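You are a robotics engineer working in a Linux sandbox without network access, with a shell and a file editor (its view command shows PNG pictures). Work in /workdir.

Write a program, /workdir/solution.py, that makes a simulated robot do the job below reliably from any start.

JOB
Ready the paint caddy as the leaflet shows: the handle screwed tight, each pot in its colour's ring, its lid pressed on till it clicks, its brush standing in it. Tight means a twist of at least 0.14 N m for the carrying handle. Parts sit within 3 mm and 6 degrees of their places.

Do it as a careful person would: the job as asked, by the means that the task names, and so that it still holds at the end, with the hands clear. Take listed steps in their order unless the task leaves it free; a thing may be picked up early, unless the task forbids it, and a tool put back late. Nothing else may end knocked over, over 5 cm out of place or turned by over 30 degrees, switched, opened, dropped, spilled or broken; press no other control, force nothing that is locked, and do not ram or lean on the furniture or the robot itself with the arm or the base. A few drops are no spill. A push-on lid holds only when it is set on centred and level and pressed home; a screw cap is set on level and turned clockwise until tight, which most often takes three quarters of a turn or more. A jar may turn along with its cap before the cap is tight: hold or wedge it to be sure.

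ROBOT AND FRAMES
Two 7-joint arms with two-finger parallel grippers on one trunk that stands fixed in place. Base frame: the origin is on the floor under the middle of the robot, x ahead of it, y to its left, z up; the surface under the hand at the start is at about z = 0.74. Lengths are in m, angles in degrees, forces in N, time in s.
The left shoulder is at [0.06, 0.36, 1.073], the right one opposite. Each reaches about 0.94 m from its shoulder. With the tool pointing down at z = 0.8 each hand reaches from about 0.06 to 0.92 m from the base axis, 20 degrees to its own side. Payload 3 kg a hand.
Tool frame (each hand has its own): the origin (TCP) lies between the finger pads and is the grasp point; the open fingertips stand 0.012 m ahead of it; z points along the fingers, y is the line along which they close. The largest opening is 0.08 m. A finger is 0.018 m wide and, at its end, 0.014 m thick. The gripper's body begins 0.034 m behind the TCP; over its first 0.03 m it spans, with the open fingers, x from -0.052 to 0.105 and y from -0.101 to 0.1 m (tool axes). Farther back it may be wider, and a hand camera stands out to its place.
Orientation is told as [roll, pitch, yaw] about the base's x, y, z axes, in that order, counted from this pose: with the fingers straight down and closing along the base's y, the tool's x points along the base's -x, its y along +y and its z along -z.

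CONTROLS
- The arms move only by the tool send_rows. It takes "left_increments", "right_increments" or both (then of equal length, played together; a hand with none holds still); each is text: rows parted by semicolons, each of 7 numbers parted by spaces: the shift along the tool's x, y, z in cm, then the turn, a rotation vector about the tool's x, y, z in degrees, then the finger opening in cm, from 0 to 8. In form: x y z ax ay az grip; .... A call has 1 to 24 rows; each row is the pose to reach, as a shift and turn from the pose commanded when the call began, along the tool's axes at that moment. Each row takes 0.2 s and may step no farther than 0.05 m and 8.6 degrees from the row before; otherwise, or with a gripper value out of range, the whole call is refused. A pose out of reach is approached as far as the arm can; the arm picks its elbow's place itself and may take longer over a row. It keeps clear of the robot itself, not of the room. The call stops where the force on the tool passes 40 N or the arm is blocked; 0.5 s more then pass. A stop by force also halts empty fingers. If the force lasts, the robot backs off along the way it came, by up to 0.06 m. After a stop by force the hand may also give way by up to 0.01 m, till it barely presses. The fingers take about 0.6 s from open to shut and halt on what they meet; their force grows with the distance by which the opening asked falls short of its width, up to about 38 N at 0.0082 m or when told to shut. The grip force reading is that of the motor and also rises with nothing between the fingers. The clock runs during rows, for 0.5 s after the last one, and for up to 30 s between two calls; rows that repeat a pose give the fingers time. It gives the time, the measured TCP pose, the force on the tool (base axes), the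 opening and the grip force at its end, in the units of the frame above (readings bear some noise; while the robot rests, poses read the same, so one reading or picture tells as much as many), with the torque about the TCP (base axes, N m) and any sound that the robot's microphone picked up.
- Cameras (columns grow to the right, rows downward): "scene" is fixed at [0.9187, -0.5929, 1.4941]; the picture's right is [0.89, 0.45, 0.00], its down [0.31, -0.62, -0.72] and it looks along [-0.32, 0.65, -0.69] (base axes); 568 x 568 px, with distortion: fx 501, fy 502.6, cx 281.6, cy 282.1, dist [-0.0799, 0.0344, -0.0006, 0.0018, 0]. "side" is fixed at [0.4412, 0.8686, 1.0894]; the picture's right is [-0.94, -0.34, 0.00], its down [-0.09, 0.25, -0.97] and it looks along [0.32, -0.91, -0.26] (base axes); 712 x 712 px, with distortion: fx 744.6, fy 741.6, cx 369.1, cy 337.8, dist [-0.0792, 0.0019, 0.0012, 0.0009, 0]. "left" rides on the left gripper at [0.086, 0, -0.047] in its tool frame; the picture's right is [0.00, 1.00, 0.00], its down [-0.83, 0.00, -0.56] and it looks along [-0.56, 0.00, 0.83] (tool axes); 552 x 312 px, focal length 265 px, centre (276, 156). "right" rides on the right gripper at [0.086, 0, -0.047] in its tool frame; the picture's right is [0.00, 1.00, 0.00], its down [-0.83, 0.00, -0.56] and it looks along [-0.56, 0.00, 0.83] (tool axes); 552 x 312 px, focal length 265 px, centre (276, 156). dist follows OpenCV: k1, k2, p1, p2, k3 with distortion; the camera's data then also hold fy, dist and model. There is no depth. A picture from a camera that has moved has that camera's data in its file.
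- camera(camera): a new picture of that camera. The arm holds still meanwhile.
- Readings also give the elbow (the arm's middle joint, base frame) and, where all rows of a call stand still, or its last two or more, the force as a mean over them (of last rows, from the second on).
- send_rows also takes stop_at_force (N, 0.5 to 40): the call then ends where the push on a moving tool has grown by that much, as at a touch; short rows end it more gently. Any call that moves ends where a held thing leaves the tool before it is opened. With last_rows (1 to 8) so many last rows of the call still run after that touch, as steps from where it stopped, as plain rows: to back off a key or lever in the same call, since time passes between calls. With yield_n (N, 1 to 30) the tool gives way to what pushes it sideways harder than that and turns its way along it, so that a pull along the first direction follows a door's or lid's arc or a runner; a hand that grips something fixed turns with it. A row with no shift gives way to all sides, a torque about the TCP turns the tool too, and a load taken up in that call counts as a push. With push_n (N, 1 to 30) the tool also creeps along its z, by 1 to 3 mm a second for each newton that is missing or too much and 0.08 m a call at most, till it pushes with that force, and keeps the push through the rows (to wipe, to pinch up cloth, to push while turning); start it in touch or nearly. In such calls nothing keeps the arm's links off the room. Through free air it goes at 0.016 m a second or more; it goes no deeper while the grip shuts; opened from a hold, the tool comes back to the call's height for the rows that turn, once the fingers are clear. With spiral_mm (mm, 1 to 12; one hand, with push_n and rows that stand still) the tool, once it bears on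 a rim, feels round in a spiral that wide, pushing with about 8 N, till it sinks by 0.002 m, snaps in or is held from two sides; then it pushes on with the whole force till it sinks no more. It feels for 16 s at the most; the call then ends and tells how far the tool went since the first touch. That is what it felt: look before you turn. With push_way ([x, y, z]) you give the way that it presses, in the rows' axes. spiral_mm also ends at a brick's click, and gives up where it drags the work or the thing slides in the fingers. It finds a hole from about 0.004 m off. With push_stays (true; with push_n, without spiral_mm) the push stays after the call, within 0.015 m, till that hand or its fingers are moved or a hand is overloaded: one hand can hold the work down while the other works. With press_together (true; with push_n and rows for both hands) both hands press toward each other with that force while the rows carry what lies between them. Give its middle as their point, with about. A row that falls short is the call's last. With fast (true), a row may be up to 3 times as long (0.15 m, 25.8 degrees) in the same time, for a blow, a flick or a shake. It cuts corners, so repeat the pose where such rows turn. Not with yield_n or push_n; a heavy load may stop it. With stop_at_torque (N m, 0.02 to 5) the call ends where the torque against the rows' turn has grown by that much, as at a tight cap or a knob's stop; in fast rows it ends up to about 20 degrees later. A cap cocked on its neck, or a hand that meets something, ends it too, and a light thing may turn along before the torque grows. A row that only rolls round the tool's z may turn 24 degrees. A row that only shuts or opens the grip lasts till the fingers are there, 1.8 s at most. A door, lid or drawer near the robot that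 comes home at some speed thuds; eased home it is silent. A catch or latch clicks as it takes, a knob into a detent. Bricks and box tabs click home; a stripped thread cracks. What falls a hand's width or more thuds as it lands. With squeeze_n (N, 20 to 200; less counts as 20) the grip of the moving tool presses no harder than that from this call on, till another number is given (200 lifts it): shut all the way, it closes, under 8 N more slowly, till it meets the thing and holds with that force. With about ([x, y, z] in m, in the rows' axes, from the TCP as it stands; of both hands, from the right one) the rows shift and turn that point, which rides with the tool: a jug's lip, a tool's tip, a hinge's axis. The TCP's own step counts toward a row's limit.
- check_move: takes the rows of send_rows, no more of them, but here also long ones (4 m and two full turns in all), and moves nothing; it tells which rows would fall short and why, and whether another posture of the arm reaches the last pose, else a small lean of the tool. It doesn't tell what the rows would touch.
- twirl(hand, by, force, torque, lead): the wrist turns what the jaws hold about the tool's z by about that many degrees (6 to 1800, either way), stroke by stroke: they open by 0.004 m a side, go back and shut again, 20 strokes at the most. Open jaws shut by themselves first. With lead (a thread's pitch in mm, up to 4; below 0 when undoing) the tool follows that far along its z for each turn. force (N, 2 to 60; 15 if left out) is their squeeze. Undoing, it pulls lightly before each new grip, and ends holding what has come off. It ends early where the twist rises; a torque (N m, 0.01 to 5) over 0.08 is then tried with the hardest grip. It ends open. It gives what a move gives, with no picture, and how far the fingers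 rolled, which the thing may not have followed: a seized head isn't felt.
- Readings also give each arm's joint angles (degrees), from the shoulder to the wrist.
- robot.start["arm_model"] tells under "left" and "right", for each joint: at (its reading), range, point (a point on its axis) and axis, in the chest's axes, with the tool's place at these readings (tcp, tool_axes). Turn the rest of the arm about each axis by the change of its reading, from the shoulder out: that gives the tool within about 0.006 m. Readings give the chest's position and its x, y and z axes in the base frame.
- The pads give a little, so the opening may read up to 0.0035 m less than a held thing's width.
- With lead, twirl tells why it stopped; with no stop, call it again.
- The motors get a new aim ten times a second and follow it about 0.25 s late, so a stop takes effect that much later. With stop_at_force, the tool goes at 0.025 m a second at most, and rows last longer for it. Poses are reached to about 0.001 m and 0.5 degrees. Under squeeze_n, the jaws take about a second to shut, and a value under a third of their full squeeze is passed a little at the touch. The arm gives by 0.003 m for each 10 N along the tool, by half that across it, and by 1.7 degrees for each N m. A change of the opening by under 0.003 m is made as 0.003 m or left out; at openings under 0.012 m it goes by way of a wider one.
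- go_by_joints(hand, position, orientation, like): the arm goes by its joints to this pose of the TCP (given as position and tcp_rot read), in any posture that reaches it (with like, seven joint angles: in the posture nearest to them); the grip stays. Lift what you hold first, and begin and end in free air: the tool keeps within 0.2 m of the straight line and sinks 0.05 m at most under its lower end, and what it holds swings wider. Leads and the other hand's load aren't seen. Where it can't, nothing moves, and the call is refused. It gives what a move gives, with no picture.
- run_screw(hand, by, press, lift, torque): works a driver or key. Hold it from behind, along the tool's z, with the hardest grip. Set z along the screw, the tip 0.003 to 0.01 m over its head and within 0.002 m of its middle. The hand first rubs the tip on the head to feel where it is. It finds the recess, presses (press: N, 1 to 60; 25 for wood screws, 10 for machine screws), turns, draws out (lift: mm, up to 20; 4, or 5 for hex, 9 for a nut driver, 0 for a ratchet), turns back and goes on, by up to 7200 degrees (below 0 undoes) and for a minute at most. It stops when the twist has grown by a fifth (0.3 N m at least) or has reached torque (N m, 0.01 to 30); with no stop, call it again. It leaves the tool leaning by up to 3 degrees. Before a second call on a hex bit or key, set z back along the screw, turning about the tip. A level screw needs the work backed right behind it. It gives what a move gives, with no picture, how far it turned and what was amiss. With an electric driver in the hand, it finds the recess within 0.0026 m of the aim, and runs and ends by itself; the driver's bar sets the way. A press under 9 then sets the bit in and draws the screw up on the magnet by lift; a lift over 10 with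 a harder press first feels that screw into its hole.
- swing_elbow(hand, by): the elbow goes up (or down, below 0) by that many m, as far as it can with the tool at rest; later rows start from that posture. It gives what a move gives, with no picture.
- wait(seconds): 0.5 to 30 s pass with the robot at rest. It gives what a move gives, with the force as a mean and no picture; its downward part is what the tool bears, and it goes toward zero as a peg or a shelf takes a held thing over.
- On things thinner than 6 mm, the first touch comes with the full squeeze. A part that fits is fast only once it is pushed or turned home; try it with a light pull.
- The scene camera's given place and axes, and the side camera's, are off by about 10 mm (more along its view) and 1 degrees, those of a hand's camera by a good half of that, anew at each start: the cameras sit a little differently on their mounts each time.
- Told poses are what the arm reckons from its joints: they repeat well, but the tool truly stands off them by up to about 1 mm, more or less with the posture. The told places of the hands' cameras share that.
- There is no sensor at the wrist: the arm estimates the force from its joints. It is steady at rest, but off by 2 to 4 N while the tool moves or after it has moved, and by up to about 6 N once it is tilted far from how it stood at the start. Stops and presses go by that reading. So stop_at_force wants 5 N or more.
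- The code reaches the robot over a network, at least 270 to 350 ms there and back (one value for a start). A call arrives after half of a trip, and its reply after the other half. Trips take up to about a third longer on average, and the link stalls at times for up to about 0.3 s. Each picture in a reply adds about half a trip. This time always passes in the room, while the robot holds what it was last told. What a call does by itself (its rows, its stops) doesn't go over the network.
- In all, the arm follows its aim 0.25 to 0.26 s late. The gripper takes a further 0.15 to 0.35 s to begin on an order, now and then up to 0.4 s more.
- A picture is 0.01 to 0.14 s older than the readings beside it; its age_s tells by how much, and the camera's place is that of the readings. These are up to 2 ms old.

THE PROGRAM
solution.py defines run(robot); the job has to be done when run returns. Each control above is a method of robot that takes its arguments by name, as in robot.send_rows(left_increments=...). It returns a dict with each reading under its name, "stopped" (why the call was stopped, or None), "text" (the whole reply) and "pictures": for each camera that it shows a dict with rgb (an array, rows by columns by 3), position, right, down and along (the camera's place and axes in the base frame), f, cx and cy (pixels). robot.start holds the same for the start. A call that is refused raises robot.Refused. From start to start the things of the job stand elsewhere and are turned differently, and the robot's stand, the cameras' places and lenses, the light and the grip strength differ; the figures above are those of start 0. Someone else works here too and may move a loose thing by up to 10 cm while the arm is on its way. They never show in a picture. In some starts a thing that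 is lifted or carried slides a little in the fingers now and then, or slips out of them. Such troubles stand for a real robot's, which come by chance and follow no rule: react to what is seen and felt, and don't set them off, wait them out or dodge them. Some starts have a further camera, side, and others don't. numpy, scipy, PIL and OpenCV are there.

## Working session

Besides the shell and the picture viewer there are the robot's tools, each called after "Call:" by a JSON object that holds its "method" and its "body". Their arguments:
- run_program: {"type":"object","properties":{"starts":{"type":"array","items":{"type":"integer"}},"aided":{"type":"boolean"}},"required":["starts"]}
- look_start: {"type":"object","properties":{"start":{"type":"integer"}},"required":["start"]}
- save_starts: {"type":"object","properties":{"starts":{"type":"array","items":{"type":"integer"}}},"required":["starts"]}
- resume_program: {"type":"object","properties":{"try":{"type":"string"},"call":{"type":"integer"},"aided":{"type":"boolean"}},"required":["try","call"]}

Start 0 reads:
time_s: 0.0
left_position: [0.6071, 0.1962, 1.0846]
left_tcp_rot: [0.0, 0.0, 0.0]
left_force: [0.0, 0.0, 0.0]
left_wrist_torque: [0.0, 0.0, 0.0]
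left_opening: 0.08
left_grip_force: 0.1
left_joint angles: [11.8, 3.5, 5.0, 112.2, -0.3, 64.4, 16.9]
left_elbow: [0.1571, 0.3318, 1.3829]
right_position: [0.529, -0.3635, 1.0396]
right_tcp_rot: [0.0, 0.0, 0.0]
right_force: [0.0, 0.0, 0.0]
right_wrist_torque: [0.0, 0.0, 0.0]
right_opening: 0.08
right_grip_force: 0.1
right_joint angles: [-0.5, -11.3, 0.0, 136.3, 0.0, 55.0, -0.5]
right_elbow: [0.079, -0.36, 1.3991]
chest position: [0.0, 0.0001, 1.073]
chest axes: [[1.0, 0.0004, 0.0], [-0.0004, 1.0, 0.0], [0.0, 0.0, 1.0]]
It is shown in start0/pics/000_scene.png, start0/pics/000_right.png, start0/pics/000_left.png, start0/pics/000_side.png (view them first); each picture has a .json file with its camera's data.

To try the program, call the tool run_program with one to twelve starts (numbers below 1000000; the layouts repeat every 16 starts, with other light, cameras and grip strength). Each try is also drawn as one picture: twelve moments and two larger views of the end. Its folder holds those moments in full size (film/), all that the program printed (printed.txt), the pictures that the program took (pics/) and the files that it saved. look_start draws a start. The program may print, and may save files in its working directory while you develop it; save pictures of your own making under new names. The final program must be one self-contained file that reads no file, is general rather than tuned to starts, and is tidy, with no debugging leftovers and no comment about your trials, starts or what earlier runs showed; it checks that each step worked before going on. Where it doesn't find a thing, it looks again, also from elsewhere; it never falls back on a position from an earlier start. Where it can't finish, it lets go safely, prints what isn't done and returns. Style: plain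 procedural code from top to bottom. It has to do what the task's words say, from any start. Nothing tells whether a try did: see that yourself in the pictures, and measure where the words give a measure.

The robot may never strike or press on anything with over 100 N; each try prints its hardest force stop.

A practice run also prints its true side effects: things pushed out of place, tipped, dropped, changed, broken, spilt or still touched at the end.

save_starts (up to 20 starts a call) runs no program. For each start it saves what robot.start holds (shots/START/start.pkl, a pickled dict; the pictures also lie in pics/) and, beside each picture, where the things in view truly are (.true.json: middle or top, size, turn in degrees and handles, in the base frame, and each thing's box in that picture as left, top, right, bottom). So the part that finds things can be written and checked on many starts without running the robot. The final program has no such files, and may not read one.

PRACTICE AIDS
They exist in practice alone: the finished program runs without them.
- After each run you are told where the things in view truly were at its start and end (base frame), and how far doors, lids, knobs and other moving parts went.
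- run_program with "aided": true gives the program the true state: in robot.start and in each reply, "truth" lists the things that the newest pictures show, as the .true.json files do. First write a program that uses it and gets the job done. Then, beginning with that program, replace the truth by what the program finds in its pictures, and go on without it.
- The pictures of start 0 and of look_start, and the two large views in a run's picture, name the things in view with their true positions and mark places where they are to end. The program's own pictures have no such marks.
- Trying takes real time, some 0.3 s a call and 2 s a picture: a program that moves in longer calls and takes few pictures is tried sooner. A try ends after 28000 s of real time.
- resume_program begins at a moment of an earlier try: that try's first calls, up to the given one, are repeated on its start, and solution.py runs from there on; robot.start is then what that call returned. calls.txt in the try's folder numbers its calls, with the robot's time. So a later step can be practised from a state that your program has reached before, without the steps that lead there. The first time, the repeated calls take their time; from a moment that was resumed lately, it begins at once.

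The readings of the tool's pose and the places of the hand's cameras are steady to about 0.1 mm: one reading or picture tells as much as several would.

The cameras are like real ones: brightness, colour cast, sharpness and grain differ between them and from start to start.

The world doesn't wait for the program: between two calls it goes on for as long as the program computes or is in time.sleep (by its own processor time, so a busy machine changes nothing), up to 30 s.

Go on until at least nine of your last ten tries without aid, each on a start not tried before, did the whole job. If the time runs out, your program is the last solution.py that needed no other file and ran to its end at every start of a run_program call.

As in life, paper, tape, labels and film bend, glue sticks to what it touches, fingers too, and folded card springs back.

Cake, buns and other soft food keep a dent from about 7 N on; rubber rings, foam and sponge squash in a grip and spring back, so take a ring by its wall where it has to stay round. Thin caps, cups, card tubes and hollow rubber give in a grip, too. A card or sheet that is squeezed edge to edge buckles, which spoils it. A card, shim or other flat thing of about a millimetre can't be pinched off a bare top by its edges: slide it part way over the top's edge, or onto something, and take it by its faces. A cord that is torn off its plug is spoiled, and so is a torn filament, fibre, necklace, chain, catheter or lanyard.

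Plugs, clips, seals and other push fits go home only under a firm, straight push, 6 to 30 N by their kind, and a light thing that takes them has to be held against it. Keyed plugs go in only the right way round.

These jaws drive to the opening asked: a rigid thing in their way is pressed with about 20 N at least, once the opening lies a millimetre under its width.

```bash
cd /workdir; ls -laR . | head -50; cat start0/pics/*.json; nproc; free -g; python3 -V; python3 -c "import cv2, scipy, numpy; print(cv2.__version__, scipy.__version__, numpy.__version__)"
```

```text
.:
total 16
drwxr-xr-x  4 agent agent 4096 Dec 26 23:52 .
drwxr-xr-x 22 root  root  4096 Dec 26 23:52 ..
drwxr-xr-x  2 agent agent 4096 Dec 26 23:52 pics
drwxr-xr-x  3 agent agent 4096 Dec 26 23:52 start0

./pics:
total 8
drwxr-xr-x 2 agent agent 4096 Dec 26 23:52 .
drwxr-xr-x 4 agent agent 4096 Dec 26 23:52 ..

./start0:
total 12
drwxr-xr-x 3 agent agent 4096 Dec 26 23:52 .
drwxr-xr-x 4 agent agent 4096 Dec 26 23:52 ..
drwxr-xr-x 2 agent agent 4096 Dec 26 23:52 pics

./start0/pics:
total 1836
drwxr-xr-x 2 agent agent   4096 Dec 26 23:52 .
drwxr-xr-x 3 agent agent   4096 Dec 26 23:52 ..
-rw-r--r-- 1 agent agent    194 Jan  1  1970 000_left.json
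-rw-r--r-- 1 agent agent 277509 Jan  1  1970 000_left.png
-rw-r--r-- 1 agent agent    197 Jan  1  1970 000_right.json
-rw-r--r-- 1 agent agent 225868 Jan  1  1970 000_right.png
-rw-r--r-- 1 agent agent    275 Jan  1  1970 000_scene.json
-rw-r--r-- 1 agent agent 538338 Jan  1  1970 000_scene.png
-rw-r--r-- 1 agent agent    277 Jan  1  1970 000_side.json
-rw-r--r-- 1 agent agent 802921 Jan  1  1970 000_side.png
{"position": [0.5206, 0.1966, 1.1322], "right": [-0.0007, 1.0, -0.002], "down": [0.828, 0.0017, 0.5607], "along": [0.5608, -0.0013, -0.828], "f": 264.9, "cx": 276.0, "cy": 156.0, "age_s": 0.025}{"position": [0.4428, -0.363, 1.0872], "right": [-0.0003, 1.0, -0.0009], "down": [0.8273, 0.0007, 0.5619], "along": [0.5619, -0.0006, -0.8273], "f": 264.9, "cx": 276.0, "cy": 156.0, "age_s": 0.052}{"position": [0.9187, -0.5929, 1.4941], "right": [0.8943, 0.4474, 0.0], "down": [0.3092, -0.618, -0.7228], "along": [-0.3234, 0.6465, -0.691], "f": 501.0, "cx": 281.6, "cy": 282.1, "fy": 502.6, "dist": [-0.0799, 0.0344, -0.0006, 0.0018, 0], "model": "radial", "age_s": 0.024}{"position": [0.4412, 0.8686, 1.0894], "right": [-0.9418, -0.3362, 0.0], "down": [-0.0876, 0.2454, -0.9655], "along": [0.3246, -0.9093, -0.2606], "f": 744.6, "cx": 369.1, "cy": 337.8, "fy": 741.6, "dist": [-0.0792, 0.0019, 0.0012, 0.0009, 0], "model": "radial", "age_s": 0.036}2
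               total        used        free      shared  buff/cache   available
Mem:               3           0           3           0           0           3
Swap:              0           0           0
Python 3.13.15
4.12.0 1.16.1 2.3.5
```

View /workdir/start0/pics/000_scene.png

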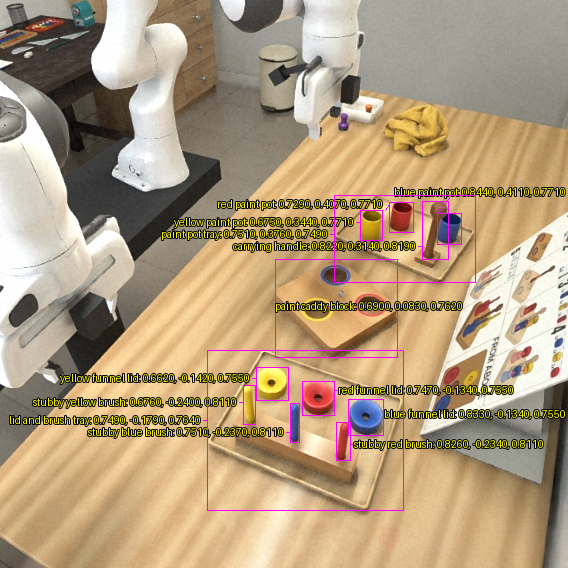

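View /workdir/start0/pics/000_right.png

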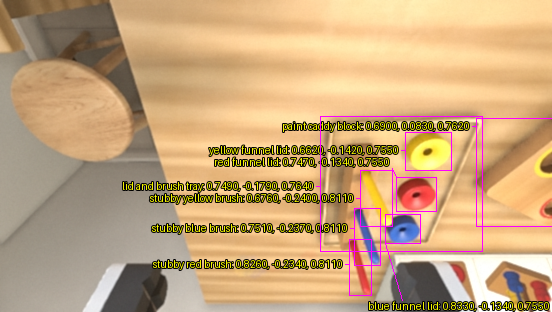

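View /workdir/start0/pics/000_left.png

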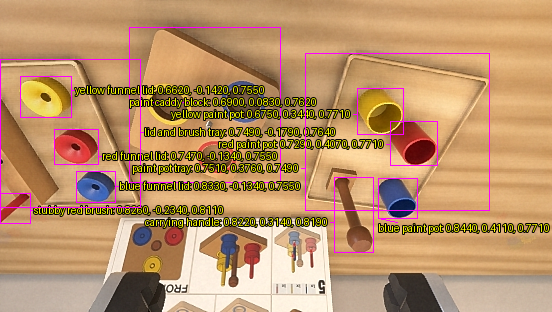

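View /workdir/start0/pics/000_side.png

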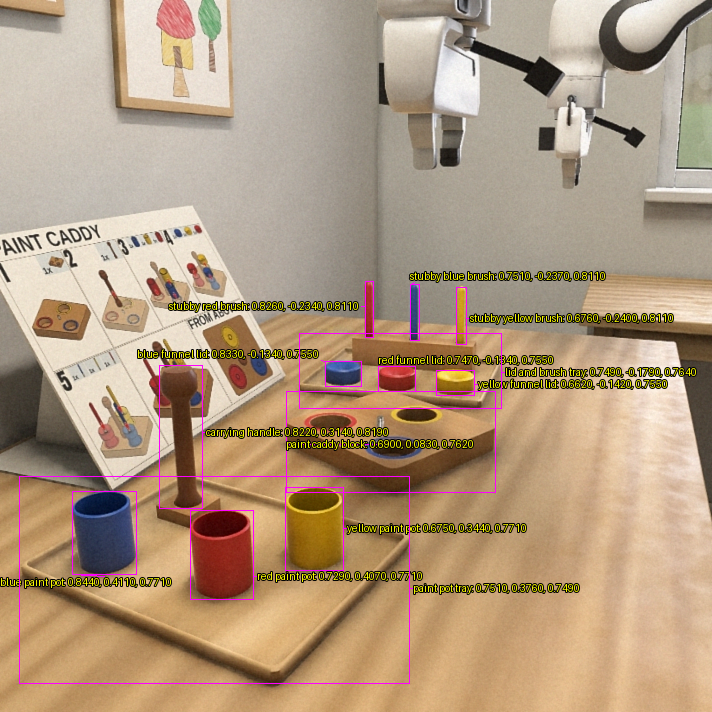

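Call:
{"method": "save_starts", "body": {"starts": [0,1,2,3,4,5,6,7,8,9,10,11,12,13,14,15]}}

```text
shots/0: start.pkl, pics/000_scene.true.json, pics/000_right.true.json, pics/000_left.true.json, pics/000_side.true.json
shots/1: start.pkl, pics/000_scene.true.json, pics/000_right.true.json, pics/000_left.true.json, pics/000_side.true.json
shots/2: start.pkl, pics/000_scene.true.json, pics/000_right.true.json, pics/000_left.true.json, pics/000_side.true.json
shots/3: start.pkl, pics/000_scene.true.json, pics/000_right.true.json, pics/000_left.true.json, pics/000_side.true.json
shots/4: start.pkl, pics/000_scene.true.json, pics/000_right.true.json, pics/000_left.true.json, pics/000_side.true.json
shots/5: start.pkl, pics/000_scene.true.json, pics/000_right.true.json, pics/000_left.true.json, pics/000_side.true.json
shots/6: start.pkl, pics/000_scene.true.json, pics/000_right.true.json, pics/000_left.true.json, pics/000_side.true.json
shots/7: start.pkl, pics/000_scene.true.json, pics/000_right.true.json, pics/000_left.true.json, pics/000_side.true.json
shots/8: start.pkl, pics/000_scene.true.json, pics/000_right.true.json, pics/000_left.true.json, pics/000_side.true.json
shots/9: start.pkl, pics/000_scene.true.json, pics/000_right.true.json, pics/000_left.true.json, pics/000_side.true.json
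shots/10: start.pkl, pics/000_scene.true.json, pics/000_right.true.json, pics/000_left.true.json, pics/000_side.true.json
shots/11: start.pkl, pics/000_scene.true.json, pics/000_right.true.json, pics/000_left.true.json, pics/000_side.true.json
shots/12: start.pkl, pics/000_scene.true.json, pics/000_right.true.json, pics/000_left.true.json, pics/000_side.true.json
shots/13: start.pkl, pics/000_scene.true.json, pics/000_right.true.json, pics/000_left.true.json, pics/000_side.true.json
shots/14: start.pkl, pics/000_scene.true.json, pics/000_right.true.json, pics/000_left.true.json, pics/000_side.true.json
shots/15: start.pkl, pics/000_scene.true.json, pics/000_right.true.json, pics/000_left.true.json, pics/000_side.true.json
```

```bash
cd /workdir; ls shots/0 shots/0/pics; python3 -c "
import pickle,pprint
s=pickle.load(open('shots/0/start.pkl','rb'))
for k,v in s.items():
    if k=='pictures':
        for c,p in v.items(): print(c,{a:(b if a!='rgb' else b.shape) for a,b in p.items()})
    else: print(k, v)
"; cat shots/0/pics/000_scene.true.json
```

```text
shots/0:
pics
start.pkl

shots/0/pics:
000_left.json
000_left.png
000_left.true.json
000_right.json
000_right.png
000_right.true.json
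000_scene.json
000_scene.png
000_scene.true.json
000_side.json
000_side.png
000_side.true.json
stopped None
text time_s: 0.0
left_position: [0.6071, 0.1962, 1.0846]
left_tcp_rot: [0.0, 0.0, 0.0]
left_force: [0.0, 0.0, 0.0]
left_wrist_torque: [0.0, 0.0, 0.0]
left_opening: 0.08
left_grip_force: 0.1
left_joint angles: [11.8, 3.5, 5.0, 112.2, -0.3, 64.4, 16.9]
left_elbow: [0.1571, 0.3318, 1.3829]
right_position: [0.529, -0.3635, 1.0396]
right_tcp_rot: [0.0, 0.0, 0.0]
right_force: [0.0, 0.0, 0.0]
right_wrist_torque: [0.0, 0.0, 0.0]
right_opening: 0.08
right_grip_force: 0.1
right_joint angles: [-0.5, -11.3, 0.0, 136.3, 0.0, 55.0, -0.5]
right_elbow: [0.079, -0.36, 1.3991]
chest position: [0.0, 0.0001, 1.073]
chest axes: [[1.0, 0.0004, 0.0], [-0.0004, 1.0, 0.0], [0.0, 0.0, 1.0]]
time_s 0.0
left_position [0.6071, 0.1962, 1.0846]
left_tcp_rot [0.0, 0.0, 0.0]
left_force [0.0, 0.0, 0.0]
left_wrist_torque [0.0, 0.0, 0.0]
left_opening 0.08
left_grip_force 0.1
left_joint angles [11.8, 3.5, 5.0, 112.2, -0.3, 64.4, 16.9]
left_elbow [0.1571, 0.3318, 1.3829]
right_position [0.529, -0.3635, 1.0396]
right_tcp_rot [0.0, 0.0, 0.0]
right_force [0.0, 0.0, 0.0]
right_wrist_torque [0.0, 0.0, 0.0]
right_opening 0.08
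right_grip_force 0.1
right_joint angles [-0.5, -11.3, 0.0, 136.3, 0.0, 55.0, -0.5]
right_elbow [0.079, -0.36, 1.3991]
chest position [0.0, 0.0001, 1.073]
chest axes [[1.0, 0.0004, 0.0], [-0.0004, 1.0, 0.0], [0.0, 0.0, 1.0]]
scene {'position': array([ 0.9187, -0.5929,  1.4941]), 'right': array([0.8943, 0.4474, 0.    ]), 'down': array([ 0.3092, -0.618 , -0.7228]), 'along': array([-0.3234,  0.6465, -0.691 ]), 'f': 501.0, 'cx': 281.6, 'cy': 282.1, 'fy': 502.6, 'dist': array([-0.0799,  0.0344, -0.0006,  0.0018,  0.    ]), 'model': 'radial', 'age_s': 0.024, 'rgb': (568, 568, 3)}
right {'position': array([ 0.4428, -0.363 ,  1.0872]), 'right': array([-3.e-04,  1.e+00, -9.e-04]), 'down': array([8.273e-01, 7.000e-04, 5.619e-01]), 'along': array([ 5.619e-01, -6.000e-04, -8.273e-01]), 'f': 264.9, 'cx': 276.0, 'cy': 156.0, 'age_s': 0.052, 'rgb': (312, 552, 3)}
left {'position': array([0.5206, 0.1966, 1.1322]), 'right': array([-7.e-04,  1.e+00, -2.e-03]), 'down': array([0.828 , 0.0017, 0.5607]), 'along': array([ 0.5608, -0.0013, -0.828 ]), 'f': 264.9, 'cx': 276.0, 'cy': 156.0, 'age_s': 0.025, 'rgb': (312, 552, 3)}
side {'position': array([0.4412, 0.8686, 1.0894]), 'right': array([-0.9418, -0.3362,  0.    ]), 'down': array([-0.0876,  0.2454, -0.9655]), 'along': array([ 0.3246, -0.9093, -0.2606]), 'f': 744.6, 'cx': 369.1, 'cy': 337.8, 'fy': 741.6, 'dist': array([-0.0792,  0.0019,  0.0012,  0.0009,  0.    ]), 'model': 'radial', 'age_s': 0.036, 'rgb': (712, 712, 3)}
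arm_model {'left': {'at': [11.8, 3.48, 4.99, 112.17, -0.32, 64.39, 16.94], 'range': [[-164.0, 164.0], [-99.0, 99.0], [-164.0, 164.0], [6.0, 174.0], [-164.0, 164.0], [-33.0, 179.0], [-209.0, 119.0]], 'point': [[0.06, 0.36, 0.0], [0.06, 0.36, 0.0], [0.0788, 0.3561, 0.3154], [0.1576, 0.3323, 0.3104], [0.5231, 0.2215, 0.2186], [0.5231, 0.2215, 0.2186], [0.6072, 0.1959, 0.1116]], 'axis': [[0.0, 0.0, -1.0], [0.2045, 0.9789, 0.0], [-0.0594, 0.0124, -0.9982], [0.2888, 0.9574, -0.0053], [-0.8625, 0.2626, 0.4327], [0.2911, 0.9567, -0.0003], [0.0006, 0.0001, 1.0]], 'slides': [False, False, False, False, False, False, False], 'tcp': [0.6071, 0.1959, 0.0116], 'tool_axes': [[-1.0, -0.0003, 0.0006], [-0.0003, 1.0, -0.0001], [-0.0006, -0.0001, -1.0]]}, 'right': {'at': [-0.45, -11.31, -0.03, 136.25, 0.05, 55.03, -0.51], 'range': [[-164.0, 164.0], [-99.0, 99.0], [-164.0, 164.0], [6.0, 174.0], [-164.0, 164.0], [-33.0, 179.0], [-209.0, 119.0]], 'point': [[0.06, -0.36, 0.0], [0.06, -0.36, 0.0], [-0.002, -0.3595, 0.3099], [0.0789, -0.3602, 0.326], [0.4409, -0.3632, 0.1737], [0.4409, -0.3632, 0.1737], [0.529, -0.3639, 0.0668]], 'axis': [[0.0, 0.0, 1.0], [0.0079, 1.0, 0.0], [-0.1962, 0.0016, 0.9806], [0.0084, 1.0, 0.0001], [0.8197, -0.0068, -0.5727], [0.0089, 1.0, 0.0008], [0.0004, 0.0008, -1.0]], 'slides': [False, False, False, False, False, False, False], 'tcp': [0.529, -0.3638, -0.0332], 'tool_axes': [[-1.0, 0.0, -0.0004], [0.0, 1.0, 0.0008], [0.0004, 0.0008, -1.0]]}}
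{"time_s": 0.0, "things": [{"name": "paint caddy block", "centre": [0.69, 0.083, 0.762], "size": [0.19, 0.175, 0.044], "yaw": 152.0, "tilt": 0, "foot_top_z": [0.74, 0.784], "box": [275, 259, 397, 357]}, {"name": "red paint pot", "centre": [0.729, 0.407, 0.771], "size": [0.048, 0.048, 0.055], "yaw": 114.0, "tilt": 0, "foot_top_z": [0.744, 0.799], "box": [389, 202, 413, 232]}, {"name": "stubby red brush", "centre": [0.826, -0.234, 0.811], "size": [0.013, 0.013, 0.135], "yaw": -88.0, "tilt": 0, "foot_top_z": [0.744, 0.879], "box": [336, 422, 350, 460]}, {"name": "yellow paint pot", "centre": [0.675, 0.344, 0.771], "size": [0.048, 0.048, 0.055], "yaw": -100.0, "tilt": 0, "foot_top_z": [0.744, 0.799], "box": [360, 210, 382, 240]}, {"name": "stubby yellow brush", "centre": [0.676, -0.24, 0.811], "size": [0.013, 0.013, 0.135], "yaw": -88.0, "tilt": 0, "foot_top_z": [0.744, 0.879], "box": [243, 385, 255, 424]}, {"name": "blue paint pot", "centre": [0.844, 0.411, 0.771], "size": [0.048, 0.048, 0.055], "yaw": -100.0, "tilt": 0, "foot_top_z": [0.744, 0.799], "box": [437, 213, 461, 244]}, {"name": "stubby blue brush", "centre": [0.751, -0.237, 0.811], "size": [0.013, 0.013, 0.135], "yaw": -88.0, "tilt": 0, "foot_top_z": [0.744, 0.879], "box": [290, 403, 299, 442]}, {"name": "carrying handle", "centre": [0.822, 0.314, 0.819], "size": [0.034, 0.034, 0.151], "yaw": 80.0, "tilt": 0, "foot_top_z": [0.744, 0.895], "box": [422, 201, 448, 259]}, {"name": "red funnel lid", "centre": [0.747, -0.134, 0.755], "size": [0.056, 0.056, 0.022], "yaw": 92.0, "tilt": 0, "foot_top_z": [0.744, 0.766], "box": [302, 381, 334, 415]}, {"name": "yellow funnel lid", "centre": [0.662, -0.142, 0.755], "size": [0.056, 0.056, 0.022], "yaw": 92.0, "tilt": 0, "foot_top_z": [0.744, 0.766], "box": [256, 367, 288, 400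]}, {"name": "blue funnel lid", "centre": [0.833, -0.134, 0.755], "size": [0.056, 0.056, 0.022], "yaw": 92.0, "tilt": 0, "foot_top_z": [0.744, 0.766], "box": [348, 399, 383, 435]}, {"name": "lid and brush tray", "centre": [0.749, -0.179, 0.764], "size": [0.21, 0.27, 0.049], "yaw": -88.0, "tilt": 0, "foot_top_z": [0.74, 0.789], "box": [207, 350, 403, 510]}, {"name": "paint pot tray", "centre": [0.751, 0.376, 0.749], "size": [0.21, 0.27, 0.018], "yaw": -100.0, "tilt": 0, "foot_top_z": [0.74, 0.758], "box": [334, 195, 475, 282]}]}
```

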